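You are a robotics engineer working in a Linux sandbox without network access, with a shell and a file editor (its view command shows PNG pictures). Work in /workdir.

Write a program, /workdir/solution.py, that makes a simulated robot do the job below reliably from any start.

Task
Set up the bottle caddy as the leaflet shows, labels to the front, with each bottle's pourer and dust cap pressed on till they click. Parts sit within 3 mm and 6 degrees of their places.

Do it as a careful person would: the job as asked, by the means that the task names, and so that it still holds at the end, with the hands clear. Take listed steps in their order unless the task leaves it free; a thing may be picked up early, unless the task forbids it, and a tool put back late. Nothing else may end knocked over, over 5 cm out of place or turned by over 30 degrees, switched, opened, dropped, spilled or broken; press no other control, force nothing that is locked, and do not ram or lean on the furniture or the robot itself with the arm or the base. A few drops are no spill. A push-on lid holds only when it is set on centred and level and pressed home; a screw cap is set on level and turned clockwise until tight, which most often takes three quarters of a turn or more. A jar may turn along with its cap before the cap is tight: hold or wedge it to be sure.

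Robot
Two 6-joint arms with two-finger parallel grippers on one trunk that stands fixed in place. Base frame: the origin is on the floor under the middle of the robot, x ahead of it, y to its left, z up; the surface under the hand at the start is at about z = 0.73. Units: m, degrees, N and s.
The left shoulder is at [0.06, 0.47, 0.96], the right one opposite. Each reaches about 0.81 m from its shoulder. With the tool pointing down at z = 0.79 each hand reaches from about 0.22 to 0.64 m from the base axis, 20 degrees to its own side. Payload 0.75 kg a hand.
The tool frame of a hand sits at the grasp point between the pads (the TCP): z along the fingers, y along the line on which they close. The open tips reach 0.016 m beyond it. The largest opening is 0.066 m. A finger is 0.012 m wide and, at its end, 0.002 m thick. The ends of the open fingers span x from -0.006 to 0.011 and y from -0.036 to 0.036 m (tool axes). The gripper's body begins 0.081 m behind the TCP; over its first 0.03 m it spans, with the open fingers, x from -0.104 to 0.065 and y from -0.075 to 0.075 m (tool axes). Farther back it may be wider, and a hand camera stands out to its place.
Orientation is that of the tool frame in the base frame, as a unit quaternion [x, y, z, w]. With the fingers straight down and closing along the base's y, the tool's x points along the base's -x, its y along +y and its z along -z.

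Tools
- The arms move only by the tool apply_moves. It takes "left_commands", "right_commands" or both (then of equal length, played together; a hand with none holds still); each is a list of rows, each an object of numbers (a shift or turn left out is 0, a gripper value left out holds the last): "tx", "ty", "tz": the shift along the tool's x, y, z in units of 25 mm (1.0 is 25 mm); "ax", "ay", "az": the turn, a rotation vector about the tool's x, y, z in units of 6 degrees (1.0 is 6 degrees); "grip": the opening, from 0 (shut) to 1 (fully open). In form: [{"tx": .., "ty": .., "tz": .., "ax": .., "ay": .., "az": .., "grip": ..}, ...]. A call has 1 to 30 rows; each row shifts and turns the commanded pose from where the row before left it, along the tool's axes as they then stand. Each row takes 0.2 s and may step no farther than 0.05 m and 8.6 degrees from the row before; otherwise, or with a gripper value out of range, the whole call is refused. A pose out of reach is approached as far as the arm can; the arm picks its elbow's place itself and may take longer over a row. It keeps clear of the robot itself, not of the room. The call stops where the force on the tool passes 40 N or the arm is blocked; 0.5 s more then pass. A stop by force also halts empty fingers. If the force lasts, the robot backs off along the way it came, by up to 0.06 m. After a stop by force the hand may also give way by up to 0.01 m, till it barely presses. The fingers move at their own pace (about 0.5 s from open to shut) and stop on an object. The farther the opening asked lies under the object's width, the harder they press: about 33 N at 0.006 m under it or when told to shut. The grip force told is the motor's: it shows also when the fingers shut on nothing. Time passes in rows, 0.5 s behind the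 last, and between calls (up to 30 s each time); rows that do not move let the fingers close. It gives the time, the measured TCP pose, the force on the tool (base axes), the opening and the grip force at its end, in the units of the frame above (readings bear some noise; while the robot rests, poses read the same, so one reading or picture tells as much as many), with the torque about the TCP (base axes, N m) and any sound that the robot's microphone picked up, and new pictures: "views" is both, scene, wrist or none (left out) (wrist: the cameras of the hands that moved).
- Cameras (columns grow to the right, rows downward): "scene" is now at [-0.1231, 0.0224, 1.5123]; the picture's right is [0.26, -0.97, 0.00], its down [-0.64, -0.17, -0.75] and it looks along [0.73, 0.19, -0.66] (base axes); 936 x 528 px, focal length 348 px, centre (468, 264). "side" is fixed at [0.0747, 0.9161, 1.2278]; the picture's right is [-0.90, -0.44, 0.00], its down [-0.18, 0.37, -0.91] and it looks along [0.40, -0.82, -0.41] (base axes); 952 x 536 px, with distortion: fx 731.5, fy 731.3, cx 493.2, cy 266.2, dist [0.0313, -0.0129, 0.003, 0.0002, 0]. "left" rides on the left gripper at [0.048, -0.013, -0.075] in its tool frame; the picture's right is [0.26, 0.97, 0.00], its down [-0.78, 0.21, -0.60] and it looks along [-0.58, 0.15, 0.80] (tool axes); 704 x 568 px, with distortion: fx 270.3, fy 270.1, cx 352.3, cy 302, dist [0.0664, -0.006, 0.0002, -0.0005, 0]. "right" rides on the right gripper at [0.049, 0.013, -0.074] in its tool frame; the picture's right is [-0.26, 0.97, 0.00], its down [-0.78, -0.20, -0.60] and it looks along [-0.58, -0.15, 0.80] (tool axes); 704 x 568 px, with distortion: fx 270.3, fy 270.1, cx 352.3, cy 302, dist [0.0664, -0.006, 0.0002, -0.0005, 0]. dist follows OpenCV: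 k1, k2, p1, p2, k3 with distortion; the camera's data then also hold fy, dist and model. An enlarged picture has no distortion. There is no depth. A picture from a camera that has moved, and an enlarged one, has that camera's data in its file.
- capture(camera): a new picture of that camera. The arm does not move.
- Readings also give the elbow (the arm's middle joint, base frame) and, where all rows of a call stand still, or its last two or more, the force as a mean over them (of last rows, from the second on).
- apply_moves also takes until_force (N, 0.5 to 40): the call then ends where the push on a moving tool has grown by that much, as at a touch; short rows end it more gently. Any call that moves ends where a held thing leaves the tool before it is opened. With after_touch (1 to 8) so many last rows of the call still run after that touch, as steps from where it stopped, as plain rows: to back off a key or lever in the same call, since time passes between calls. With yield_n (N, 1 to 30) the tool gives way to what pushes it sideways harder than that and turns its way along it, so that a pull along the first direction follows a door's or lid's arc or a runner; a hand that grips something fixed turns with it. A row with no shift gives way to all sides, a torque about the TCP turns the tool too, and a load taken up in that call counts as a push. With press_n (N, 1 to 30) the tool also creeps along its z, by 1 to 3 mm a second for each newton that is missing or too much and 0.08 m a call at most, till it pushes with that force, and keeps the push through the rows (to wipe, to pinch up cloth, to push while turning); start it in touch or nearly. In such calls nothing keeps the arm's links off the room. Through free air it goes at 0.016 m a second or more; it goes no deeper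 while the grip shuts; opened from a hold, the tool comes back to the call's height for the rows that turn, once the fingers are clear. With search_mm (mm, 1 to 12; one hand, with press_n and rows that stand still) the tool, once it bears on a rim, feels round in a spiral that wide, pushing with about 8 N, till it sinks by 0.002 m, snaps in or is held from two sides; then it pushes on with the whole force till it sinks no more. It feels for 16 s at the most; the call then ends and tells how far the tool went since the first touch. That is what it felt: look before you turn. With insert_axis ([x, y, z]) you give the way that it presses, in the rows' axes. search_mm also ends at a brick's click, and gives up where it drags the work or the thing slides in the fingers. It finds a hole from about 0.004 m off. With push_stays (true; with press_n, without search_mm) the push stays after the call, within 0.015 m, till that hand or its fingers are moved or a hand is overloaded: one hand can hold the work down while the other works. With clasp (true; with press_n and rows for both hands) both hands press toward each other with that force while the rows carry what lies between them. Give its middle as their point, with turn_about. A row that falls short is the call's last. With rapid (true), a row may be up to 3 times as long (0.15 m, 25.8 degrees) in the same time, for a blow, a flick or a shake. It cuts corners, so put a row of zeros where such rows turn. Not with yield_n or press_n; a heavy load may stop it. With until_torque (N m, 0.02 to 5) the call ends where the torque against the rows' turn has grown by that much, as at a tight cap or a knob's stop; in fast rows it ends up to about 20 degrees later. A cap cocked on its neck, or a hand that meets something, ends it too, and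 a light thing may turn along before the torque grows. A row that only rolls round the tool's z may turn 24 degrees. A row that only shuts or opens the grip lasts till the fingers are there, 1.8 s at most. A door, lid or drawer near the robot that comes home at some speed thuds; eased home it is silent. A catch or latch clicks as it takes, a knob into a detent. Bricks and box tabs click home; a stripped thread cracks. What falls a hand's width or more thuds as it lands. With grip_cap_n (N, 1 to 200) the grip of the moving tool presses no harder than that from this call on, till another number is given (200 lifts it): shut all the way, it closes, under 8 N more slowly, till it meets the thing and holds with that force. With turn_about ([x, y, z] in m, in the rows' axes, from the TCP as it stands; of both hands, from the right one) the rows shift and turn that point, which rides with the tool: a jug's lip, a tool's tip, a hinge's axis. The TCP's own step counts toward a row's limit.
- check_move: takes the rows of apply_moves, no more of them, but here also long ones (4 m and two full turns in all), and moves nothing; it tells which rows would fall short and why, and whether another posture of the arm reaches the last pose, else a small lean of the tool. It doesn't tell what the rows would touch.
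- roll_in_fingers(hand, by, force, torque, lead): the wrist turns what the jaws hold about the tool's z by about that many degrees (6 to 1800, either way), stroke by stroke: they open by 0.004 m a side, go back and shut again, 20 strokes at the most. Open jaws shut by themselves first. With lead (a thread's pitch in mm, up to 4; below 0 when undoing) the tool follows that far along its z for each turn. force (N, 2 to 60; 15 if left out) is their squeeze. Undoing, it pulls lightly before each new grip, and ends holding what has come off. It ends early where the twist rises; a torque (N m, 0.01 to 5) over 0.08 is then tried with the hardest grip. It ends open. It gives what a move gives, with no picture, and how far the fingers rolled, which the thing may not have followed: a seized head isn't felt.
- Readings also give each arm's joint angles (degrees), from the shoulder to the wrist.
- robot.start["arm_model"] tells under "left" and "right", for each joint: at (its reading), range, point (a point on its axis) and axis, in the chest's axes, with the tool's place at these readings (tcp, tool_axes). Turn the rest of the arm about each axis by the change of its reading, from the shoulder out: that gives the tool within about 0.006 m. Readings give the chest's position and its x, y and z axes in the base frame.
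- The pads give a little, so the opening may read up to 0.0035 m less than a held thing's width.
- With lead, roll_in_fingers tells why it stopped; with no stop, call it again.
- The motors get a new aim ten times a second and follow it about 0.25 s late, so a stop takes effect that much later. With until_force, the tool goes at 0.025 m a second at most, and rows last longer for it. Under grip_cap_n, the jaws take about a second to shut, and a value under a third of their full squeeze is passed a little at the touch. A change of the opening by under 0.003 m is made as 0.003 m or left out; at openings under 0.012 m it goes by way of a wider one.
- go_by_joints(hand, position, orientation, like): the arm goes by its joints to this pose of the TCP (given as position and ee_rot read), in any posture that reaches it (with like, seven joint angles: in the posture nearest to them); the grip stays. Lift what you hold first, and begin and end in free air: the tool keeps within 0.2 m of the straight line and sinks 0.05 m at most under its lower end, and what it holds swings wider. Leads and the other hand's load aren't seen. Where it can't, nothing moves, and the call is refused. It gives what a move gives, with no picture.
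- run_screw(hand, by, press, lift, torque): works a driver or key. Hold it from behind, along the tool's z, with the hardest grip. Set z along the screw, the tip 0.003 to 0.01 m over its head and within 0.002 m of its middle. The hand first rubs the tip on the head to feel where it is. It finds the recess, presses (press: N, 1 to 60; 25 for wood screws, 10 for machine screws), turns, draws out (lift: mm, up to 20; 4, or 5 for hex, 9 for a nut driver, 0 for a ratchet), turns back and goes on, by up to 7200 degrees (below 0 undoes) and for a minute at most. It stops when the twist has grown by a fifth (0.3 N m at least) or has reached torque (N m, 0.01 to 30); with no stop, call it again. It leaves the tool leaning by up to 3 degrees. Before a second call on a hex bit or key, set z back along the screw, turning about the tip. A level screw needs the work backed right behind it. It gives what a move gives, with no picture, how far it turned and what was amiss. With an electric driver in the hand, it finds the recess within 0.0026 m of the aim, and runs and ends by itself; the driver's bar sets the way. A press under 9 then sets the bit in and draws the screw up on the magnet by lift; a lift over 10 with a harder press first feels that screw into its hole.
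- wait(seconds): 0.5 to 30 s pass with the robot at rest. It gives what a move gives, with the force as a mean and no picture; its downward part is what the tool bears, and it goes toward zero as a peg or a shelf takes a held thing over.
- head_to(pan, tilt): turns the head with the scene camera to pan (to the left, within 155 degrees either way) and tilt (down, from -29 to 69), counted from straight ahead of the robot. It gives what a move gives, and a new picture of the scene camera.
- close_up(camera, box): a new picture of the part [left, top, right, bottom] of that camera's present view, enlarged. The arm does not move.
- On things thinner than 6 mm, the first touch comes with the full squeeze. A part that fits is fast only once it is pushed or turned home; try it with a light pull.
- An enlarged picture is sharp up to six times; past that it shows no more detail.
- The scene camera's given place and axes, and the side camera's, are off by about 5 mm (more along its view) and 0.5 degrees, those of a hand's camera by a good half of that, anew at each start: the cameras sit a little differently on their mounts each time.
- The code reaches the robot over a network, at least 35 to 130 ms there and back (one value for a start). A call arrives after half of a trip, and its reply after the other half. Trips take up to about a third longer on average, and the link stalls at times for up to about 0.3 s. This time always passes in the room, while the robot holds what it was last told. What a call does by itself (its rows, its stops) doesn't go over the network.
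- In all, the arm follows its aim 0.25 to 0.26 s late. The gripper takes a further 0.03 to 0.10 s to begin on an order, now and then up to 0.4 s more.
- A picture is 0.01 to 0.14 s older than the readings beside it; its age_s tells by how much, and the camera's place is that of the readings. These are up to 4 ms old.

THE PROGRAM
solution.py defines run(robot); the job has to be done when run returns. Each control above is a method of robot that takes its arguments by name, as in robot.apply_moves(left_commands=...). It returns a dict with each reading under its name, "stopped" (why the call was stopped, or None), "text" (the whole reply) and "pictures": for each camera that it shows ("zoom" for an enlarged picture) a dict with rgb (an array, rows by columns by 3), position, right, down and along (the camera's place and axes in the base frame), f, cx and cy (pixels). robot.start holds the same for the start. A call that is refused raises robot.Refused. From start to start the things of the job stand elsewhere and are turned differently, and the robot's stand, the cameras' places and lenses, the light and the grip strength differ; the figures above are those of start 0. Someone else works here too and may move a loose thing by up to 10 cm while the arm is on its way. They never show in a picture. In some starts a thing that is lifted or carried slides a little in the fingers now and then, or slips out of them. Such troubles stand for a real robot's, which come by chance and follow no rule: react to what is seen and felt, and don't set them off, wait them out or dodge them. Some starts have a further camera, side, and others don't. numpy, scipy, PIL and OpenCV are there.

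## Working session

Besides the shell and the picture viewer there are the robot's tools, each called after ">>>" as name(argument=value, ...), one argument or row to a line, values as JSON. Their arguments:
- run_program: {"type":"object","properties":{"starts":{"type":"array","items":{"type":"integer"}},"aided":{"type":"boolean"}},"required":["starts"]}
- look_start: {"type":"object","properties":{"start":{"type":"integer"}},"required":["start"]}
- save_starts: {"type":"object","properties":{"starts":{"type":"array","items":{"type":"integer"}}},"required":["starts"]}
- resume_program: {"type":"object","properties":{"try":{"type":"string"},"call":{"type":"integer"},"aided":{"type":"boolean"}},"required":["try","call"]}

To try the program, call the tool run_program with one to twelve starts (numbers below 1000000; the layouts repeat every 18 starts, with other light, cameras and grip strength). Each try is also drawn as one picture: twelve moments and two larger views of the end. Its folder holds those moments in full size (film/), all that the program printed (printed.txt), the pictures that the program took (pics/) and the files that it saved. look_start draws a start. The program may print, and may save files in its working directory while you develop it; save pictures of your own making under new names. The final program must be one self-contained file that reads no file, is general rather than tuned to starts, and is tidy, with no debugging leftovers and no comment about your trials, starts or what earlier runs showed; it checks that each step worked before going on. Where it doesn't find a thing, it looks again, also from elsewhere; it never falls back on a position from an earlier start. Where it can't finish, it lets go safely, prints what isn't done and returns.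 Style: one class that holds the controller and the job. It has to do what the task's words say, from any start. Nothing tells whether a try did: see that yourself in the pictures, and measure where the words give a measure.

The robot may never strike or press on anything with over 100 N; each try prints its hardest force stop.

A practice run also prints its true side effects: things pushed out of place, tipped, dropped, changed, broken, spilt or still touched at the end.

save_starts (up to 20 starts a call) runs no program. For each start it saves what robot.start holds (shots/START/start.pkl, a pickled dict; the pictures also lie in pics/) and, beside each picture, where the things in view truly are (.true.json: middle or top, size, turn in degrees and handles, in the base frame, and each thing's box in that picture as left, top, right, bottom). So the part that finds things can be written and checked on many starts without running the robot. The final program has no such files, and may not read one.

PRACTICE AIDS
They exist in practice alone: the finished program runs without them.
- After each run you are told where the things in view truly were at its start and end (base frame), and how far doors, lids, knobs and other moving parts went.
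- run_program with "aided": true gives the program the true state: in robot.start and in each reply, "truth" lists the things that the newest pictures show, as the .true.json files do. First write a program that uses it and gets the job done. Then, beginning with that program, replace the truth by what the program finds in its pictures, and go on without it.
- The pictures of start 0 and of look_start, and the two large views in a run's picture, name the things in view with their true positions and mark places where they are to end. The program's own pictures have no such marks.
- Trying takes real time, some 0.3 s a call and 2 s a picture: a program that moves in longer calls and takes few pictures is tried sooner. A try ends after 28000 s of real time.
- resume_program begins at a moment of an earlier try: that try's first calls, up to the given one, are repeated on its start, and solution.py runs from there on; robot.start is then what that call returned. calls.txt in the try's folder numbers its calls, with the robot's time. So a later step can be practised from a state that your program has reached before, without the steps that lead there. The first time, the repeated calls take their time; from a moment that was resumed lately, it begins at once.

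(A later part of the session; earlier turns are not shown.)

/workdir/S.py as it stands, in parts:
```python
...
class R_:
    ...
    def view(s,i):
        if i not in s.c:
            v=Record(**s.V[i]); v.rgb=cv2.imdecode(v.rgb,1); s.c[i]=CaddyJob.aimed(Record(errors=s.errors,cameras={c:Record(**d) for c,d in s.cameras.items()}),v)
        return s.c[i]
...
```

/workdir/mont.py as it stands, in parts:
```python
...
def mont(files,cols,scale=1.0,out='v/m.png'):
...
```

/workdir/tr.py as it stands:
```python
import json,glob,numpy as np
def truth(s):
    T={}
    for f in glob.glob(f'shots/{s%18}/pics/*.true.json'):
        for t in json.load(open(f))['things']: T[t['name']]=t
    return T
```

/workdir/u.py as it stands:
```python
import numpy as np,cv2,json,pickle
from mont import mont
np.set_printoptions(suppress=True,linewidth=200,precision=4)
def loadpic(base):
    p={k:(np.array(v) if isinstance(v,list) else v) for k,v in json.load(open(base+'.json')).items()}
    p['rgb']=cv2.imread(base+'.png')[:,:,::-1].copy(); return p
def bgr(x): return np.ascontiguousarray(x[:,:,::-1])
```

View /workdir/runs/017_start141/film.png

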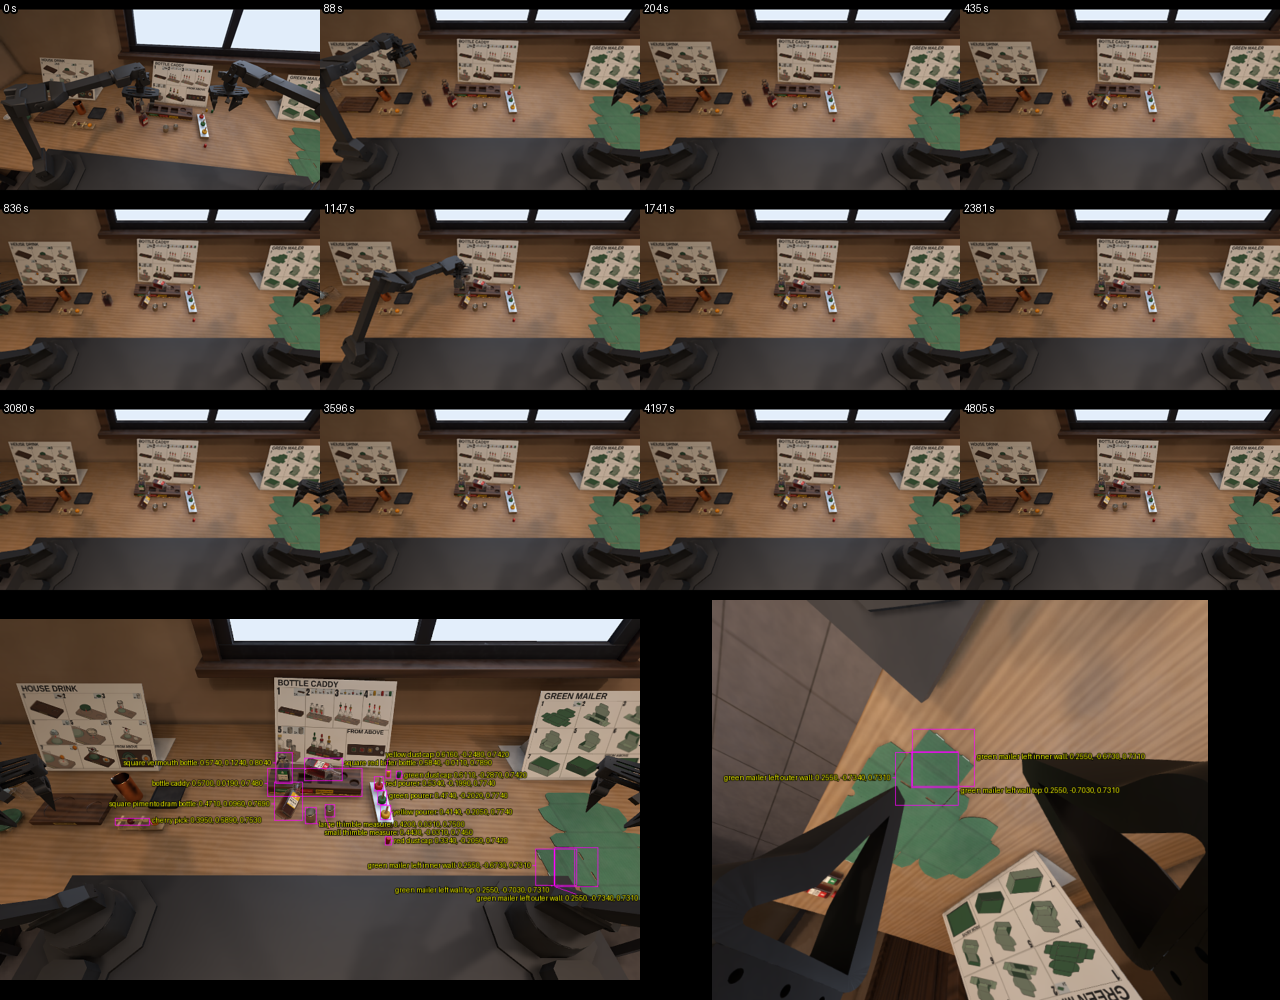

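```bash
cd /workdir && cat > /tmp/q.py <<'E'
from S import *
ims=[]
for run,call in(('016_start136',132),('017_start147',160),('017_start149',137),('017_start145',165),('017_start145',513),('017_start149',403)):
    R=R_(run); sv=[s['call'] for s in R.states]; a=max(c for c in sv if c<call); b=min(c for c in sv if c>call)
    def zone(c): return [i for i,v in enumerate(R.V) if v['call']>c and v['camera']=='scene'][:3]
    A,B=R.view(zone(a)[1]),R.view(zone(b)[1])
    la,lb=(np.log(cv2.GaussianBlur(v.rgb.astype(np.float32),(0,0),1.2)+10) for v in(A,B)); d=lb-la; m=np.median(d.reshape(-1,3),0); d=abs(d-m).max(2)
    print(A.rgb.shape,A.focal,np.allclose(A.pose,B.pose),m.round(3),np.median(d))
    ims+=[bgr(B.rgb)[:330,200:760],cv2.cvtColor(np.clip(d*600,0,255).astype(np.uint8),8)[:330,200:760]]
mont(ims,4,.7,'v/a.png')
E
./py /tmp/q.py
```

```text
(528, 936, 3) [1172.6 1172.6] True [0. 0. 0.] 0.006695986
(528, 936, 3) [1165.9 1165.9] True [-0. -0. -0.] 0.00830555
(528, 936, 3) [1180.7 1180.7] True [0. 0. 0.] 0.008939385
(528, 936, 3) [1185.8 1185.8] True [0. 0. 0.] 0.007936001
(528, 936, 3) [1185.8 1185.8] False [0. 0. 0.] 0.007220745
(528, 936, 3) [1180.7 1180.7] True [0. 0. 0.] 0.008537769
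```

View /workdir/v/a.png

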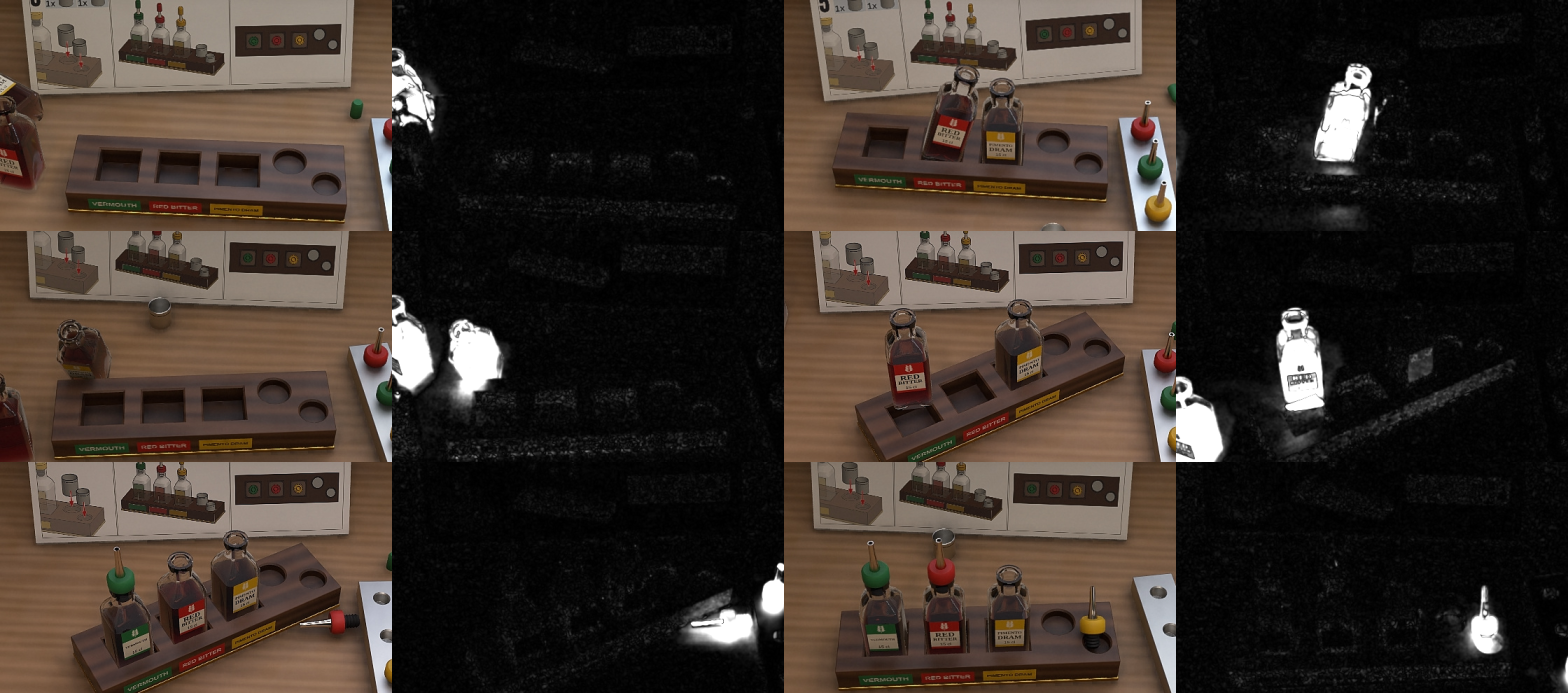

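```bash
cd /workdir; ls; wc -l src/*.py; cat build.sh; cat exp/dev.py; cat exp/drop.py; ls runs | tail -20; df -h . | tail -1; free -m
```

```text
S.py
__pycache__
build.sh
ed.py
exp
lay.py
mont.py
pics
py
runs
shots
solution.py
src
src_old0
src_old1
start0
summ.py
tr.py
u.py
v
   85 src/a_geometry.py
  244 src/b_shapes.py
   78 src/c_arm.py
  132 src/d_camera.py
  177 src/e_fit.py
  129 src/f_find.py
  194 src/g_plan.py
  719 src/h_job1.py
 1758 total
#!/bin/bash
# usage: build.sh [extra files]  -> solution.py
cat src/*.py "$@" > solution.py; python3 -m py_compile solution.py && wc -l solution.py

import pickle,time,re,traceback,sys
np.set_printoptions(suppress=True,linewidth=200,precision=1,sign=' ')
U6=np.r_[[MM]*3,[DEG]*3]
NAMES={'caddy':'bottle caddy','holder':'pourer holder','leaflet':'leaflet','green bottle':'square vermouth bottle','red bottle':'square red bitter bottle','yellow bottle':'square pimento dram bottle','large measure':'large thimble measure','small measure':'small thimble measure',**{c+' pourer':c+' pourer' for c in('green','red','yellow')},**{c+' cap':c+' dust cap' for c in('green','red','yellow')}}
def pack(v):
    d=dict(vars(v)); d['screens']=[]; d['rgb']=cv2.imencode('.jpg',v.rgb,[cv2.IMWRITE_JPEG_QUALITY,95,cv2.IMWRITE_JPEG_SAMPLING_FACTOR,cv2.IMWRITE_JPEG_SAMPLING_FACTOR_444])[1]; return d
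D=Record(V=[],log=[],fits=[],lines=[],depth=0,T={},n=0,t=0,states=[],finds=[],job=None)
def f1(v): return '['+' '.join('%.1f'%x for x in np.ravel(v))+']'
def say(*a): D.lines.append(f'{D.n:4d} {D.t:5.0f} '+' '*D.depth+' '.join(f1(x) if isinstance(x,np.ndarray) else '%.2f'%x if isinstance(x,(float,np.floating)) else str(x) for x in a))
class Spy:
    def __init__(s,r): s.r=r; s.start=r.start; s.Refused=r.Refused
    def __getattr__(s,k):
        def f(**a):
            o=getattr(s.r,k)(**a); D.n+=1; D.t=o.get('time_s',D.t)
            for t in o.get('truth') or []: D.T[t['name']]=dict(t,call=D.n)
            D.log.append((D.n,k,{x:y for x,y in o.items() if x not in('pictures','truth')}))
            for x in('heard','stopped'):
                if o.get(x): say('>>',x,o[x])
            return o
        return f
_fit=fit
def fit(views,shape,expected,doubt,screens):
    r=_fit(views,shape,expected,doubt,screens); j=D.job
    n=next((t.name for t in j.things if t.shape is shape),'plain bottle'); f=sys._getframe(1)
    while f.f_code.co_name not in('confirm','check_hold','survey','find','level','inspect','glance'): f=f.f_back
    why=f.f_code.co_name; why=f.f_back.f_back.f_code.co_name if why=='confirm' else why
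    D.fits.append(dict(call=D.n,name=n,why=why,views=[v.id for v in views],expected=expected,doubt=doubt,r=r and vars(r),things={**{t.name:t.pose for t in j.things if t.pose is not None},**{a.held.thing.name:j.tool(h)@a.held.pose for h,a in j.arms.items() if a.held}},truth=D.T.get(NAMES.get(n))))
    if why not in('survey','find','level','glance') or (why in('survey','glance') and r and r.merit<1):
        t=D.T.get(NAMES.get(n)); tx=['true-fit',(np.array(t['centre'])-carry(r.pose,shape.middle))/MM,'yaw %.0f tilt %.0f'%(wrap(t['yaw']*DEG-np.arctan2(r.pose[1,0],r.pose[0,0]))/DEG*(shape.turns>0),t['tilt'])] if t and r and D.n-t['call']<3 else []
        say('fit#%d'%(len(D.fits)-1),why,n,*([difference(r.pose,expected)/U6,'m',r.match,'t',r.tint,'s',r.sight] if r else ['none']),*tx)
    return r
def traced(name,quiet=False):
    inner=getattr(CaddyJob,name)
    def f(s,*a,**k):
        if not quiet: say(name,*[x if isinstance(x,str) else x.name for x in a if isinstance(x,str) or hasattr(x,'name')])
        D.depth+=not quiet
        try: return inner(s,*a,**k)
        except Setback as e:
            if not hasattr(e,'said'): e.said=1; say('!! SETBACK',e)
            raise
        finally: D.depth-=not quiet
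    setattr(CaddyJob,name,f)
for _n in('pick','insert','set_down','press_home','put_aside','back_off','enter','press'): traced(_n)
for _n in('confirm','advance','survey','calibrate'): traced(_n,True)
class J(CaddyJob):
    def look(s,*a):
        v=super().look(*a); v.id=len(D.V); v.call=D.n; D.V.append(pack(v)); return v
    def find(s,t,views):
        n=len(D.fits); p=super().find(t,views); u=D.T.get(NAMES[t.name]); D.finds.append(dict(call=D.n,name=t.name,views=[v.id for v in views],found=p,truth=u,things={x.name:x.pose for x in s.things if x.pose is not None})); r=next((f['r'] for f in D.fits[n:] if f['r'] and f['r']['pose'] is p),None)
        say('find',t.name,f'#{n}-{len(D.fits)}',*(['NONE'] if p is None else [p[:3,3]/MM,'up',p[2,2],'m',r and r['match'],'t',r and r['tint']]),*(['TRUE',np.array(u['centre'])/MM-(0 if p is None else carry(p,t.shape.middle)/MM),'tilt %.0f'%u['tilt'],'age',D.n-u['call']] if u else [])); return p
    def settle(s,h,pose,point,*a,**k):
        n=D.n; r=super().settle(h,pose,point,*a,**k); k.get('tries') or say('settle',D.n-n,(carry(s.tool(h),point)-carry(pose,point))/MM,difference(s.tool(h),pose)[3:]/DEG,'tilt %.0f'%(np.arctan2(-pose[2,0],-pose[2,2])/DEG),'q3 %.0f'%(s.joints(h)[2]/DEG)); return r
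    def drive(s,h,*a,**k):
        super().drive(h,*a,**k); f=sys._getframe(1)
        while f.f_code.co_name in('follow','slide') or f.f_code.co_name=='settle' and f.f_locals.get('tries',1)==1: f=f.f_back
        w=f.f_code.co_name; arm=s.arms[h]
        if w=='press': say('at',(carry(s.tool(h),f.f_locals['point'])-f.f_locals['start'])/MM,'push',f.f_locals.get('force'),'F',np.array(s.reply[h+'_force']),'gap',s.gap(h)/MM)
        if w in('enter','land','wiggle'): say(w,((s.tool(h)@arm.held.pose)[:3,3]-f.f_locals['pose'][:3,3])/MM,'F',np.array(s.reply[h+'_force']),'gap',s.gap(h)/MM)
    def grip(s,h,g):
        super().grip(h,g)
        if g==0:
            say('shut',s.gap(h)/MM,s.reply[h+'_grasp_force'])
    def survey(s,*a):
        D.states.append(dict(call=D.n,things={t.name:{k:v for k,v in vars(t).items() if k not in('shape','base')} for t in s.things},span=list(s.span),arms={h:{k:(v.copy() if hasattr(v,'copy') else v) for k,v in vars(a).items() if k!='held'} for h,a in s.arms.items()}))
        return super().survey(*a)
def run(robot):
    t0=time.time(); j=D.job=J(Spy(robot))
    try: j.run()
    except Exception: say(traceback.format_exc()); print(traceback.format_exc()[-120:])
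    print('calls',D.n,'sim',D.t,'real',round(time.time()-t0),'cpu',round(time.process_time()))
    open('log.txt','w').write('\n'.join(D.lines)+'\n')
    pickle.dump(dict(V=D.V,log=D.log,fits=D.fits,states=D.states,finds=D.finds,errors=j.errors,cameras={c:pack(v) for c,v in j.cameras.items()}),open('data.pkl','wb'))

DROP=Record(rng=np.random.default_rng(),left=3,rate=.28)
_travel=CaddyJob.travel
def travel(s,h,goal,ob):
    arm=s.arms[h]
    if arm.held and DROP.left and sys._getframe(1).f_code.co_name=='bring' and abs(arm.target-goal).max()>8*DEG and DROP.rng.random()<DROP.rate:
        DROP.left-=1; path=paced(h,s.route(h,goal,ob),.02); k=DROP.rng.integers(1,len(path)); arm.trim=np.zeros(6); s.follow(h,path[:k],rest=0)
        say('** DROP',arm.held.thing.name,k,len(path),(s.tool(h)@arm.held.pose)[:3,3]/MM)
        for g in(arm.held.grasp.width+8*MM,0): CaddyJob.grip(s,h,g)
        s.start_afresh(h); raise Setback('dropped')
    return _travel(s,h,goal,ob)
CaddyJob.travel=travel
016_start122
016_start123
016_start124
016_start125
016_start128
016_start132
016_start133
016_start135
016_start136
016_start138
017_start140
017_start141
017_start142
017_start143
017_start144
017_start145
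017_start146
017_start147
017_start148
017_start149
/dev/vda        252G  2.8G   79G   4% /
               total        used        free      shared  buff/cache   available
Mem:            3984         328        3485          13         392        3656
Swap:              0           0           0
```

```bash
cd /workdir; cat src/a_*.py src/b_*.py src/c_*.py src/d_*.py
```

```text
"""Set up the bottle caddy: bottles, pourers, dust caps and measures, in the leaflet's order."""
import contextlib
import functools
import itertools
from types import SimpleNamespace as Record

import cv2
import numpy as np
from scipy.linalg import block_diag
from scipy.sparse import coo_matrix
from scipy.sparse.csgraph import connected_components
from scipy.spatial import ConvexHull
from scipy.spatial.transform import Rotation

MM = 0.001
DEG = np.pi / 180
EX, EY, EZ = np.eye(3)


# ---------------------------------------------------------------- poses (4 x 4 matrices)

def unit(v):
    v = np.asarray(v, float)
    return v / np.maximum(np.linalg.norm(v, axis=-1, keepdims=True), 1e-12)


def wrap(angle):
    return (angle + np.pi) % (2 * np.pi) - np.pi


def turn(vector):
    return cv2.Rodrigues(np.asarray(vector, float))[0]


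def frame(place=(0, 0, 0), axes=np.eye(3)):
    pose = np.zeros((*np.broadcast_shapes(np.shape(place)[:-1], axes.shape[:-2]), 4, 4))
    pose[..., :3, :3], pose[..., :3, 3], pose[..., 3, 3] = axes, place, 1
    return pose


def inverse(pose):
    return frame(-pose[:3, :3].T @ pose[:3, 3], pose[:3, :3].T)


def carry(pose, points):
    points = np.asarray(points)
    return points @ np.swapaxes(pose[..., :3, :3], -1, -2) + (pose[..., None, :3, 3] if points.ndim > 1 else pose[..., :3, 3])


def nudged(pose, step):
    """The pose shifted by step[:3] and turned about its own origin by step[3:]."""
    return frame(pose[:3, 3] + step[:3], turn(step[3:]) @ pose[:3, :3])


def difference(pose, origin):
    """The step with which nudged() leads from origin to pose."""
    spin = Rotation.from_matrix(pose[:3, :3] @ origin[:3, :3].T).as_rotvec()
    return np.r_[pose[:3, 3] - origin[:3, 3], spin]


def shifted(pose, shift):
    return frame(pose[..., :3, 3] + shift, pose[..., :3, :3])


def cross_matrix(v):
    return np.array([[0, -v[2], v[1]], [v[2], 0, -v[0]], [-v[1], v[0], 0]])


def about(axis, angle):
    cross, angle = cross_matrix(axis), np.asarray(angle)[..., None, None]
    return np.eye(3) + np.sin(angle) * cross + (1 - np.cos(angle)) * (cross @ cross)


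def lever(arm):
    """Turns a small motion about one point into the same motion about that point plus arm."""
    matrix = np.eye(6)
    matrix[:3, 3:] = -cross_matrix(arm)
    return matrix


def spread(shift_mm, turn_deg, axes=np.eye(3)):
    """Covariance of a pose from its standard deviations along and about the given axes."""
    sigma = np.r_[np.ones(3) * shift_mm * MM, np.ones(3) * turn_deg * DEG]
    both = np.kron(np.eye(2), axes)
    return both @ np.diag(sigma ** 2) @ both.T


# ---------------------------------------------------------------- shapes (given in mm, standing on z = 0, front at -y)
# An edge sample is a row: point, direction, the normals of the two faces that meet there, when it shows,
# the colour on its inner side, and its weight. A mark is a row: point, colour, and 1 or -1 for has it or hasn't.

ANY, GREEN, RED, YELLOW, WINE, DARK, GREY, WHITE, PAPER = range(9)
ON_OUTLINE, AS_CREASE, FROM_FRONT = range(3)


def edge_rows(points, along, first, second, shows=AS_CREASE, colour=ANY, weight=1.0):
    count = len(points)
    vectors = [np.broadcast_to(unit(v), (count, 3)) for v in (along, first, second)]
    return np.hstack([np.asarray(points) * MM, *vectors, np.tile([shows, colour, weight], (count, 1))])


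def line(start, end, first, second, pitch, **kind):
    start, end = np.array(start, float), np.array(end, float)
    count = max(1, round(np.linalg.norm(end - start) / pitch))
    return edge_rows(start + np.outer((np.arange(count) + 0.5) / count, end - start), end - start, first, second, **kind)


def spokes(count, phase=0.0):
    angle = (np.arange(count) + phase) * 2 * np.pi / count
    return np.c_[np.cos(angle), np.sin(angle), np.zeros(count)]


def circle(centre, radius, first, second, pitch, **kind):
    """A level circle; its faces' normals are given as (outward, upward)."""
    out = spokes(max(12, round(2 * np.pi * radius / pitch)))
    return edge_rows(centre + radius * out, np.cross(EZ, out), *(out * a + EZ * b for a, b in (first, second)), **kind)


def rectangle(centre, half, first, second, pitch, **kind):
    """A level rectangle; its faces' normals are given as (outward, upward)."""
    rows = []
    for out in spokes(4):
        middle, reach = centre + out * np.r_[half, 0], np.cross(EZ, out) * np.r_[half, 0]
        rows.append(line(middle - reach, middle + reach, *(out * a + EZ * b for a, b in (first, second)), pitch, **kind))
    return np.vstack(rows)


def flank(low, high, pitch, core=(0, 0), **kind):
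    """The outline of a cone from low to high, each (radius, z), or of a block's core rounded by that radius."""
    rows = []
    for out, *faces in zip(spokes(32, 0.5), spokes(32), spokes(32, 1)):
        ends = [np.sign(out) * np.r_[core, 0] + radius * out + z * EZ for radius, z in (low, high)]
        normals = [face * (high[1] - low[1]) + EZ * (low[0] - high[0]) for face in faces]
        rows.append(line(*ends, *normals, pitch, shows=ON_OUTLINE, **kind))
    return np.vstack(rows)


def border(corners, pitch, **kind):
    """The border of a flat sheet whose corners run anticlockwise when seen from its front."""
    corners = np.array(corners, float)
    front = np.cross(corners[1] - corners[0], corners[2] - corners[1])
    return np.vstack([line(start, end, front, np.cross(end - start, front), pitch, shows=FROM_FRONT, **kind)
                      for start, end in zip(corners, np.roll(corners, -1, axis=0))])


def grid(xs, ys, zs):
    return np.array(list(itertools.product(xs, ys, zs)), float)


def rings(*profile, count=12):
    return np.vstack([radius * spokes(count) + z * EZ for radius, z in profile])


def marks(points, colour, sign=1):
    return np.c_[np.asarray(points) * MM, np.tile([colour, sign], (len(points), 1))]


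def solid(*points):
    """The convex hull of the points: its corners and its planes (normal, offset; negative inside)."""
    hull = ConvexHull(np.vstack(points) * MM)
    return Record(corners=hull.points[hull.vertices],
                  planes=hull.equations[np.unique(hull.equations.round(5), axis=0, return_index=True)[1]])


def placed(solids, pose):
    return [Record(corners=carry(pose, part.corners), planes=part.planes @ inverse(pose)) for part in solids]


def make_shape(edges, tells, solids, **traits):
    corners = np.vstack([part.corners for part in solids])
    return Record(edges=np.vstack(edges), marks=np.vstack(tells), solids=solids, corners=corners,
                  middle=(corners.min(0) + corners.max(0)) / 2, **traits)


TILTS, HEADINGS = np.arange(-19, 21)[:, None] * 9 * DEG, np.arange(24) * 15 * DEG


def tool_axes(heading, tilt):
    """The fingers point down, leaning by tilt toward the heading."""
    return about(EZ, heading) @ about(EY, np.pi - tilt)


def across(least=0, most=180):
    """The tool's axes for closing across a part's axis, with a tilt to it between these bounds."""
    return tool_axes(HEADINGS, TILTS[(abs(TILTS) > (least - 1) * DEG) & (abs(TILTS) < (most + 1) * DEG), None])


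def grasp(height, reach, width, hover, axes, costs=(1, 0, 0)):
    """The pads take a part at this height on its axis, where it is this wide, and the tips reach this far past it.

    The hand comes and goes by way of a place that is higher by hover. The costs tell how ill the grasp suits a part
    that has fallen, that stands on the table, and that stands on something else."""
    point, pads = height * MM * EZ, np.array([2, 0, 16 - reach]) * MM
    return Record(point=point, pads=pads, width=width * MM, opening=(width + 16) * MM, up=hover * MM * EZ,
                  tools=frame(point - axes @ pads, axes), costs=costs)


SQUARE_POCKETS = {GREEN: (-104, 0, 10), RED: (-34, 0, 10), YELLOW: (36, 0, 10)}
ROUND_POCKETS = {"large": ((96, 16, 24), 17.5, 40), "small": ((138, -16, 24), 14.5, 31)}


def caddy_shape():
    edges = [rectangle(36 * EZ, (160, 45), (1, 0), (0, 1), 6), flank((0, 6), (0, 34), 6, core=(160, 45))]
    for x, y, _ in SQUARE_POCKETS.values():
        edges += [rectangle((x, y, 34), (24, 24), (-1, 0), (-1, 1), 6),
                  rectangle((x, y, 36), (26, 26), (0, 1), (-1, 1), 6, shows=ON_OUTLINE)]
    for (x, y, _), radius, _ in ROUND_POCKETS.values():
        edges += [circle((x, y, 34), radius + 0.8, (-1, 0), (-1, 1), 6),
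                  circle((x, y, 36), radius + 2.8, (0, 1), (-1, 1), 6, shows=ON_OUTLINE)]
    along = np.linspace(-148, 148, 10)
    tells = [marks(grid(along, (-34, 34), [30]), DARK), marks(grid(along[::2], (-75, 75), [18]), DARK, -1),
             marks(grid((-185, 185), (-30, -15, 0, 15, 30), [18]), DARK, -1)]
    return make_shape(edges, tells, [solid(grid((-160, 160), (-45, 45), (0, 36)))], kind="caddy", turns=1, least_match=0.42)


def leaflet_shape():
    lean = about(EX, -30 * DEG).T
    sheet = np.array([(-210, 0, 6), (210, 0, 6), (210, 0, 303), (-210, 0, 303)]) @ lean
    across, up = np.linspace(-195, 195, 8), np.linspace(20, 285, 6)
    tells = [marks(grid(across, [0], up[[0, -1]]) @ lean, WHITE), marks(grid(across[[0, -1]], [0], up) @ lean, WHITE),
             marks(grid(across, [0], (-12, 322)) @ lean, WHITE, -1), marks(grid((-228, 228), [0], up) @ lean, WHITE, -1)]
    return make_shape([border(sheet, 10)], tells, [solid(sheet, grid((-210, 210), (0, 193), [0]))],
                      kind="leaflet", turns=1, least_match=0.45)


def holder_shape():
    along = np.linspace(-82, 82, 8)
    tells = [marks(grid((-19, 19), along, [24]), WHITE), marks(grid((-36, 36), along[1::2], [24]), WHITE, -1),
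             marks(grid((-18, -6, 6, 18), (-102, 102), [24]), WHITE, -1)]
    return make_shape([rectangle(24 * EZ, (25, 90), (1, 0), (0, 1), 4)], tells,
                      [solid(grid((-25, 25), (-90, 90), (0, 24)))], kind="holder", turns=2, least_match=0.45)


def label_marks(low, high):
    return grid((-12, -8, 8, 12), [-23], np.linspace(low, high, 3)) * MM


def bottle_shape(colour=None):
    """Without a colour: a bottle whose label hasn't been seen."""
    edges = [flank((5, 14), (5, 82), 4, core=(18, 18), weight=0.7), flank((12, 108), (12, 120), 2.5),
             circle(127 * EZ, 13.4, (1, 0), (1, 1), 1.5, shows=ON_OUTLINE), flank((13.4, 121), (13.4, 127), 1.5),
             circle(128 * EZ, 12.4, (1, 1), (0, 1), 1.5, shows=ON_OUTLINE),
             circle(128 * EZ, 10.2, (0, 1), (-1, 1), 2.5, weight=0.5)]
    for out in spokes(4):
        middle, reach = 23 * out + 84 * EZ, 18 * np.cross(EZ, out)
        edges.append(line(middle - reach, middle + reach, out, out + 0.8 * EZ, 2.5, shows=ON_OUTLINE))
    if colour:
        edges.append(border([(-16, -23, 64), (16, -23, 64), (16, -23, 80.5), (-16, -23, 80.5)], 2, colour=colour))
        edges += [line((x, -23, 38), (x, -23, 63), -EY, x * EX, 2, shows=FROM_FRONT) for x in (-16, 16)]
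    body = np.vstack([grid((-23, 23), (-20, 20), (0, 84)), grid((-20, 20), (-23, 23), (0, 84))])
    tells = [marks(rings((19, 40), (13, 62), (8, 72), count=8), WINE), marks(rings((52, 75), count=8), WINE, -1)]
    return make_shape(edges, tells, [solid(body, rings((13, 105), count=8)), solid(rings((13.4, 100), (13.4, 128)))],
                      kind="bottle", turns=1 if colour else 4, least_match=0.42, entry=26 * MM,
                      grasps=[grasp(122, 14, 26.8, 44, across(0, 99), (9, 0, 0)),
                              grasp(55, 12, 46, 80, across(27, 153), (1, 1, np.inf))])


def pourer_shape(colour):
    collar = dict(shows=ON_OUTLINE, colour=colour)
    edges = [flank((14.5, 21.5), (14.5, 32), 1.5, colour=colour), circle(20 * EZ, 13, (1, -1), (0, -1), 1.5, **collar),
             circle(21.5 * EZ, 14.5, (1, 0), (1, -1), 1.5, **collar), circle(32 * EZ, 14.5, (1, 0), (6, 5), 1.5, **collar),
             circle(35 * EZ, 12, (6, 5), (0, 1), 1.5, **collar), circle(4 * EZ, 8.5, (1, 1), (1, -1), 2, shows=ON_OUTLINE),
             flank((4.2, 42), (3, 62), 3), flank((3, 62), (3, 72), 3), circle(72 * EZ, 2.3, (0, 1), (-1, 0), 0.8)]
    tells = [marks(rings((9, 28), count=12), colour), marks(rings((27, 28), count=8), colour, -1)]
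    solids = [solid(rings((6, 0), (8.5, 4), (8.5, 20))), solid(rings((13, 20), (14.5, 21.5), (14.5, 32), (12, 35))),
              solid(rings((5, 35), (3, 72), count=8))]
    return make_shape(edges, tells, solids, kind="pourer", turns=0, least_match=0.37, entry=20 * MM,
                      grasps=[grasp(28.5, 4.5, 29, 67, across())])


def cap_shape(colour):
    rim = dict(shows=ON_OUTLINE, colour=colour)
    edges = [flank((7.5, 0), (7.5, 20), 1, colour=colour), flank((7.5, 20), (5.5, 24), 1, colour=colour),
             circle(0 * EZ, 7.5, (1, 0), (0, -1), 1, **rim), circle(20 * EZ, 7.5, (1, 0), (2, 1), 1, **rim),
             circle(24 * EZ, 5.5, (2, 1), (0, 1), 1, **rim),
             circle(24 * EZ, 5.5, (0, 1), (2, 1), 1.5, shows=FROM_FRONT), circle(0 * EZ, 7.5, (0, -1), (1, 0), 2, shows=FROM_FRONT)]
    tells = [marks(rings((3, 7), (3, 17), count=6), colour), marks(rings((21, 12), count=12), colour, -1)]
    endwise = about(EZ, HEADINGS) @ about(EX, [[-np.pi / 2], [np.pi / 2]])
    return make_shape(edges, tells, [solid(rings((7.5, 0), (7.5, 20), (5.5, 24)))],
                      kind="cap", turns=0, least_match=0.35, entry=15 * MM,
                      grasps=[grasp(13, 6, 15, 35, across()), grasp(12, 4, 24, 35, endwise, (2, np.inf, np.inf))])


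def measure_shape(radius, height):
    edges = [circle(height * EZ, radius - 0.5, (1, 0), (0, 1), 1.5), flank((radius, 2), (radius, height), 3, weight=0.5)]
    tells = [marks(rings((radius - 4, height), (5, height), count=8), GREY),
             marks(rings((radius + 6, height), count=12), GREY, -1)]
    return make_shape(edges, tells, [solid(rings((radius, 0), (radius, height)))],
                      kind="measure", turns=0, least_match=0.5, entry=12 * MM,
                      grasps=[grasp(height - 9, 8, 2 * radius, 33, across())])


# The hand in tool axes, as stacks of rectangles (z, x from, x to, y from, y to); a finger's y counts from its pad.
WIDEST = 66 * MM
FINGER = [(16, -3, 8, 0, 2), (-20, -18, 15, 3.5, 21), (-30, -23, 18, 4.5, 25), (-43, -28, 26, 6, 29), (-75, -23, 21, 7, 29)]
HAND_BODY = [[(-73, -24, 18, -76, 76), (-99, -36, 28, -76, 76)], [(-99, -44, 16, -22, 22), (-135, -44, 20, -22, 22)],
             [(-94, -106, -95, -25, 25), (-116, -116, -44, -25, 25), (-138, -90, -44, -25, 25)]]
HAND_CAMERA = [(-64, 44, 58, -28, 28), (-80, 36, 68, -30, 30), (-93, 16, 62, -26, 26)]


def sections(stack):
    return [grid((x0, x1), (y0, y1), [z]) for z, x0, x1, y0, y1 in stack]


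def finger_stack(side, gap):
    return (np.array(FINGER, float) + np.array([0, 0, 0, 1, 1]) * gap / MM / 2) * (1, 1, 1, side, side)


def hand_solids(gap):
    stacks = [finger_stack(-1, gap), finger_stack(1, gap), *HAND_BODY]
    return [solid(*pair) for stack in stacks for pair in itertools.pairwise(sections(stack))]


def skin(stack, pitch):
    """Points all over the surface of a stack."""
    points = []
    for upper, lower in itertools.pairwise(np.array(stack, float)):
        for z, x0, x1, y0, y1 in np.linspace(upper, lower, 2 + int((upper[0] - lower[0]) / pitch)):
            layer = grid(*(np.linspace(a, b, 2 + int(abs(b - a) / pitch)) for a, b in ((x0, x1), (y0, y1))), [z])
            points.append(layer[np.isin(layer[:, 0], (x0, x1)) | np.isin(layer[:, 1], (y0, y1)) | (z == stack[0][0])])
    return np.unique(np.vstack(points), axis=0) * MM


@functools.cache
def hand_balls(gap):
    """Small balls (centre, radius) that cover the hand, with more allowance the farther they are from the tips."""
    points = np.vstack([skin(finger_stack(side, gap), 11) for side in (-1, 1)]
                       + [skin(stack, 22) for stack in (*HAND_BODY, HAND_CAMERA)])
    return np.c_[points, 0.05 * (16 * MM - points[:, 2])]


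# ---------------------------------------------------------------- the arms
# The functions here take one set of joint angles (or one pose) or a whole stack of them.

SIDES = {"left": 1, "right": -1}
SHOULDER = {hand: np.array([0.06, 0.47 * side, 0.96]) for hand, side in SIDES.items()}
UPPER_ARM, FOREARM, WRIST_TO_TCP = 0.305853, 0.3, 0.19974
ELBOW_CRANK = np.arctan2(0.05955, 0.3)
# The ranges that are used: inside the joints' limits, and short of a straight elbow or wrist.
JOINT_LOW = np.array([-110, -60, 44, -150, 18, -166]) * DEG
JOINT_HIGH = np.array([110, 66, 160, 150, 119, 166]) * DEG
STIFFNESS = np.array([140, 240, 300, 78, 90, 20])
# How an arm differs from its readings: the joints' zeros, a shift of the tool, the camera's mount.
ZEROS, SHIFT, MOUNT = slice(0, 6), slice(6, 9), slice(9, 15)
ARM_ERROR_SIGMA = np.repeat([1.5 * DEG, 3 * DEG, 8 * MM, 3 * MM, 0.3 * DEG], 3)


def posture(hand, degrees):
    """Joint angles of either arm from those of the right one."""
    return np.array(degrees) * DEG * np.where([1, 0, 0, 1, 0, 1], -SIDES[hand], 1)


def linkage(hand, q):
    """The tool's pose, a point on each joint's axis, and the axes."""
    q = np.moveaxis(q, -1, 0)
    plane = about(EZ, q[0])
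    elbow = SHOULDER[hand] + UPPER_ARM * (plane @ about(EY, q[1] + ELBOW_CRANK))[..., 2]
    forearm = plane @ about(EY, q[1] + q[2]) @ about(EZ, q[3])
    wrist = elbow + FOREARM * forearm[..., 2]
    axes = forearm @ about(EY, q[4]) @ about(EZ, q[5])
    shoulder = np.broadcast_to(SHOULDER[hand], elbow.shape)
    return (frame(wrist + WRIST_TO_TCP * axes[..., 2], axes),
            np.stack([shoulder, shoulder, elbow, wrist, wrist, wrist], -2),
            np.stack([plane[..., 2], plane[..., 1], plane[..., 1], forearm[..., 2], forearm[..., 1], axes[..., 2]], -2))


def tool_pose(hand, q):
    return linkage(hand, q)[0]


def joints_for(hand, pose):
    """Inverse kinematics, elbow up; toward a pose out of reach the arm is stretched."""
    axes = pose[..., :3, :3]
    x, y, z = np.moveaxis(pose[..., :3, 3] - WRIST_TO_TCP * axes[..., 2] - SHOULDER[hand], -1, 0)
    bend = np.arccos(np.clip((x * x + y * y + z * z - UPPER_ARM ** 2 - FOREARM ** 2) / (2 * UPPER_ARM * FOREARM), -1, 1))
    lean = np.arctan2(np.hypot(x, y), z) - np.arctan2(FOREARM * np.sin(bend), UPPER_ARM + FOREARM * np.cos(bend))
    rest = np.swapaxes(about(EZ, np.arctan2(y, x)) @ about(EY, lean + bend), -1, -2) @ axes
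    return np.stack([np.arctan2(y, x), lean - ELBOW_CRANK, bend + ELBOW_CRANK,
                     np.arctan2(rest[..., 1, 2], rest[..., 0, 2]), np.arccos(np.clip(rest[..., 2, 2], -1, 1)),
                     np.arctan2(rest[..., 2, 1], -rest[..., 2, 0])], -1)


def joint_room(q):
    return np.minimum(q - JOINT_LOW, JOINT_HIGH - q).min(-1)


def weight_torques(hand, q, load, links=1.0):
    """What a load (N) at the TCP and the links' own weight put on each joint."""
    pose, points, axes = linkage(hand, q)
    _, shoulder, elbow, wrist = np.moveaxis(points, -2, 0)[:4]
    weights = [(1, 8 * links, (shoulder + elbow) / 2), (2, 7 * links, (elbow + wrist) / 2),
               (5, 9 * links, wrist + 0.07 * pose[..., :3, 2]), (5, load, pose[..., :3, 3])]
    return sum(weight * ((place[..., None, :] - points) * np.cross(axes, EZ)).sum(-1) * (np.arange(6) <= last)
               for last, weight, place in weights)


def read_pose(reply, hand):
    return frame(reply[f"{hand}_position"], Rotation.from_quat(reply[f"{hand}_ee_rot"]).as_matrix())


def true_joints(hand, reading, error):
    return joints_for(hand, shifted(reading, error[SHIFT])) + error[ZEROS]


def reading_at(hand, q, error):
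    """The pose that the robot reads when its joints truly stand at q."""
    return shifted(tool_pose(hand, q - error[ZEROS]), -error[SHIFT])


# ---------------------------------------------------------------- cameras and self-calibration

SCENE_ERROR_SIGMA = np.repeat([7 * MM, 0.5 * DEG], 3)
UNSTEADY_SIGMA = np.repeat([0.15 * MM, 0.03 * DEG], 3)


def make_view(picture, camera, reply):
    """A picture with its lens and with what is needed to place the camera."""
    axes = Rotation.from_matrix(np.c_[picture["right"], picture["down"], picture["along"]]).as_matrix()
    pose, readings = frame(picture["position"], axes), {hand: read_pose(reply, hand) for hand in SIDES}
    return Record(camera=camera, rgb=np.asarray(picture["rgb"]), white=np.full(3, 170.0),
                  focal=np.array([picture["f"], picture.get("fy", picture["f"])]),
                  centre=np.array([picture["cx"], picture["cy"]]) - 0.5,
                  dist=np.array(picture.get("dist", np.zeros(5)), float),
                  pose=pose, mount=inverse(readings[camera]) @ pose if camera in SIDES else pose,
                  readings=readings, gaps={hand: reply[f"{hand}_finger_gap"] for hand in SIDES})


def camera_pose(view, error):
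    if view.camera in SIDES:
        q = true_joints(view.camera, view.readings[view.camera], error)
        return tool_pose(view.camera, q) @ nudged(view.mount, error[MOUNT])
    return nudged(view.mount, error)


def project(view, points):
    local = carry(inverse(view.pose), points)
    x, y = np.moveaxis(np.clip(local[..., :2] / np.maximum(local[..., 2:], 1e-4), -2, 2), -1, 0)
    k1, k2, p1, p2, _ = view.dist
    r = x * x + y * y
    gain = 1 + k1 * r + k2 * r * r
    bent = [x * gain + 2 * p1 * x * y + p2 * (r + 2 * x * x), y * gain + p1 * (r + 2 * y * y) + 2 * p2 * x * y]
    return np.stack(bent, -1) * view.focal + view.centre


def local_rays(view, pixels):
    flat = (np.asarray(pixels, float).reshape(-1, 1, 2) - view.centre) / view.focal
    straight = cv2.undistortPointsIter(flat, np.eye(3), view.dist, None, None, (3, 30, 1e-8))[:, 0]
    return unit(np.c_[straight, np.ones(len(straight))])


def rays(view, pixels):
    return local_rays(view, pixels) @ view.pose[:3, :3].T


def features(view):
    sift = cv2.SIFT_create(1500, contrastThreshold=0.02, enable_precise_upscale=True)
    grey = cv2.normalize(cv2.cvtColor(view.rgb, cv2.COLOR_RGB2GRAY), None, 0, 255, cv2.NORM_MINMAX)
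    keys, looks = sift.compute(grey, [key for key in sift.detect(grey) if key.size < 12])
    if len(keys) < 8:
        return np.zeros((0, 3)), np.zeros((0, 128))
    return local_rays(view, [key.pt for key in keys]), np.sqrt(looks / looks.sum(1, keepdims=True))


def sum_by(index, values, count):
    total = np.zeros((count, *values.shape[1:]))
    np.add.at(total, index, values)
    return total


def landmarks(views):
    """Points that several views show, and their sightings: which view, which point, along which ray."""
    local, looks = zip(*map(features, views))
    world = [ray @ view.pose[:3, :3].T for ray, view in zip(local, views)]
    eyes = np.array([view.pose[:3, 3] for view in views])
    first = np.cumsum([0] + [len(ray) for ray in local])
    links = [np.zeros((0, 2), int)]
    for i, j in itertools.combinations([k for k, ray in enumerate(local) if len(ray)], 2):
        unlike = 1 - looks[i] @ looks[j].T
        best, two = unlike.argmin(1), np.partition(unlike, 1, axis=1)
        a = np.flatnonzero((two[:, 0] < 0.4 * two[:, 1]) & (unlike.argmin(0)[best] == np.arange(len(best))))
        skew = (unit(np.cross(eyes[i] - eyes[j], world[i][a])) * world[j][best[a]]).sum(1)
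        a = a[abs(skew) < 0.2]
        if len(a) >= 8:
            links.append(np.c_[first[i] + a, first[j] + best[a]])
    links = np.vstack(links)
    count, point = connected_components(coo_matrix((np.ones(len(links)), links.T), (first[-1],) * 2), directed=False)
    seer, world = np.repeat(np.arange(len(views)), np.diff(first)), np.vstack(world)
    across = np.eye(3) - world[:, :, None] * world[:, None]
    normal = sum_by(point, across, count) + 1e-9 * np.eye(3)
    places = np.linalg.solve(normal, sum_by(point, across @ eyes[seer, :, None], count))[..., 0]
    astray = (unit(places[point] - eyes[seer]) * world).sum(1) < np.cos(0.15)
    sound = (np.bincount(point) >= 3) & (np.bincount(point, astray) == 0) & (np.linalg.eigvalsh(normal)[:, 0] > 0.02)
    keep = sound[point]
    return places[sound], seer[keep], (np.cumsum(sound) - 1)[point[keep]], np.vstack(local)[keep]


def adjust_bundle(views):
    """Finds the errors of arms and cameras with which all views agree on where the landmarks are.

    Returns them, the landmarks, and for each camera the number of views that have a good share in it."""
    places, seer, point, local = landmarks(views)
    sigma = {"left": ARM_ERROR_SIGMA, "right": ARM_ERROR_SIGMA, "scene": SCENE_ERROR_SIGMA}
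    sigma.update({k: UNSTEADY_SIGMA * (view.camera in SIDES) for k, view in enumerate(views)})
    ends = np.cumsum([len(s) for s in sigma.values()])
    span = {name: slice(end - len(s), end) for (name, s), end in zip(sigma.items(), ends)}
    state, size = np.zeros(ends[-1]), 6 * len(views)
    for tolerance in np.r_[np.geomspace(0.1, 0.001, 16), np.full(6, 0.001)]:
        poses, slope = [], np.zeros((len(views), 6, len(state)))
        for k, view in enumerate(views):
            error = state[span[view.camera]] * sigma[view.camera]
            pose = camera_pose(view, error)
            slope[k, :, span[view.camera]] = np.transpose([difference(camera_pose(view, error + step), pose) * 100
                                                           for step in np.diag(sigma[view.camera]) / 100])
            slope[k, :, span[k]] = np.diag(sigma[k])
            poses.append(nudged(pose, state[span[k]] * sigma[k]))
        poses, slope = np.array(poses)[seer], slope.reshape(size, -1)
        way = places[point] - poses[:, :3, 3]
        ray, distance = unit(way), np.linalg.norm(way, axis=1)
        miss = np.einsum("nij,nj->ni", poses[:, :3, :3], local) - ray
        trust = (distance > 0.08) / (1 + (miss ** 2).sum(1) / tolerance ** 2)
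        by_point = (np.eye(3) - ray[:, :, None] * ray[:, None]) / distance[:, None, None]
        both = np.concatenate([-by_point, np.cross(np.eye(3), ray[:, None]), by_point], axis=2)
        weighted = both.transpose(0, 2, 1) * (trust / tolerance ** 2)[:, None, None]
        normal, pull = weighted @ both, (weighted @ miss[..., None])[..., 0]
        loose = np.linalg.inv(sum_by(point, normal[:, 6:, 6:], len(places)) + 10 * np.eye(3))
        tie = np.zeros((len(places), len(views), 3, 6))
        np.add.at(tie, (point, seer), normal[:, 6:, :6])
        tie = tie.transpose(0, 2, 1, 3).reshape(-1, 3, size)
        follow, drift = (loose @ tie).reshape(-1, size), (loose @ sum_by(point, pull[:, 6:, None], len(places))).ravel()
        stiffness = block_diag(*sum_by(seer, normal[:, :6, :6], len(views))) - tie.reshape(-1, size).T @ follow
        force = sum_by(seer, pull[:, :6], len(views)).ravel() - tie.reshape(-1, size).T @ drift
        step = np.linalg.solve(slope.T @ stiffness @ slope + np.eye(len(state)), slope.T @ force - state)
        state += step
        places = places + (drift - follow @ (slope @ step)).reshape(-1, 3)
    agreeing = np.bincount(seer, trust > 0.5, len(views)) >= 20
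    cameras = ("left", "right", "scene")
    return ({camera: state[span[camera]] * sigma[camera] for camera in cameras},
            places[np.bincount(point, trust > 0.4, len(places)) >= 3],
            {camera: sum(good for good, view in zip(agreeing, views) if view.camera == camera) for camera in cameras})
```

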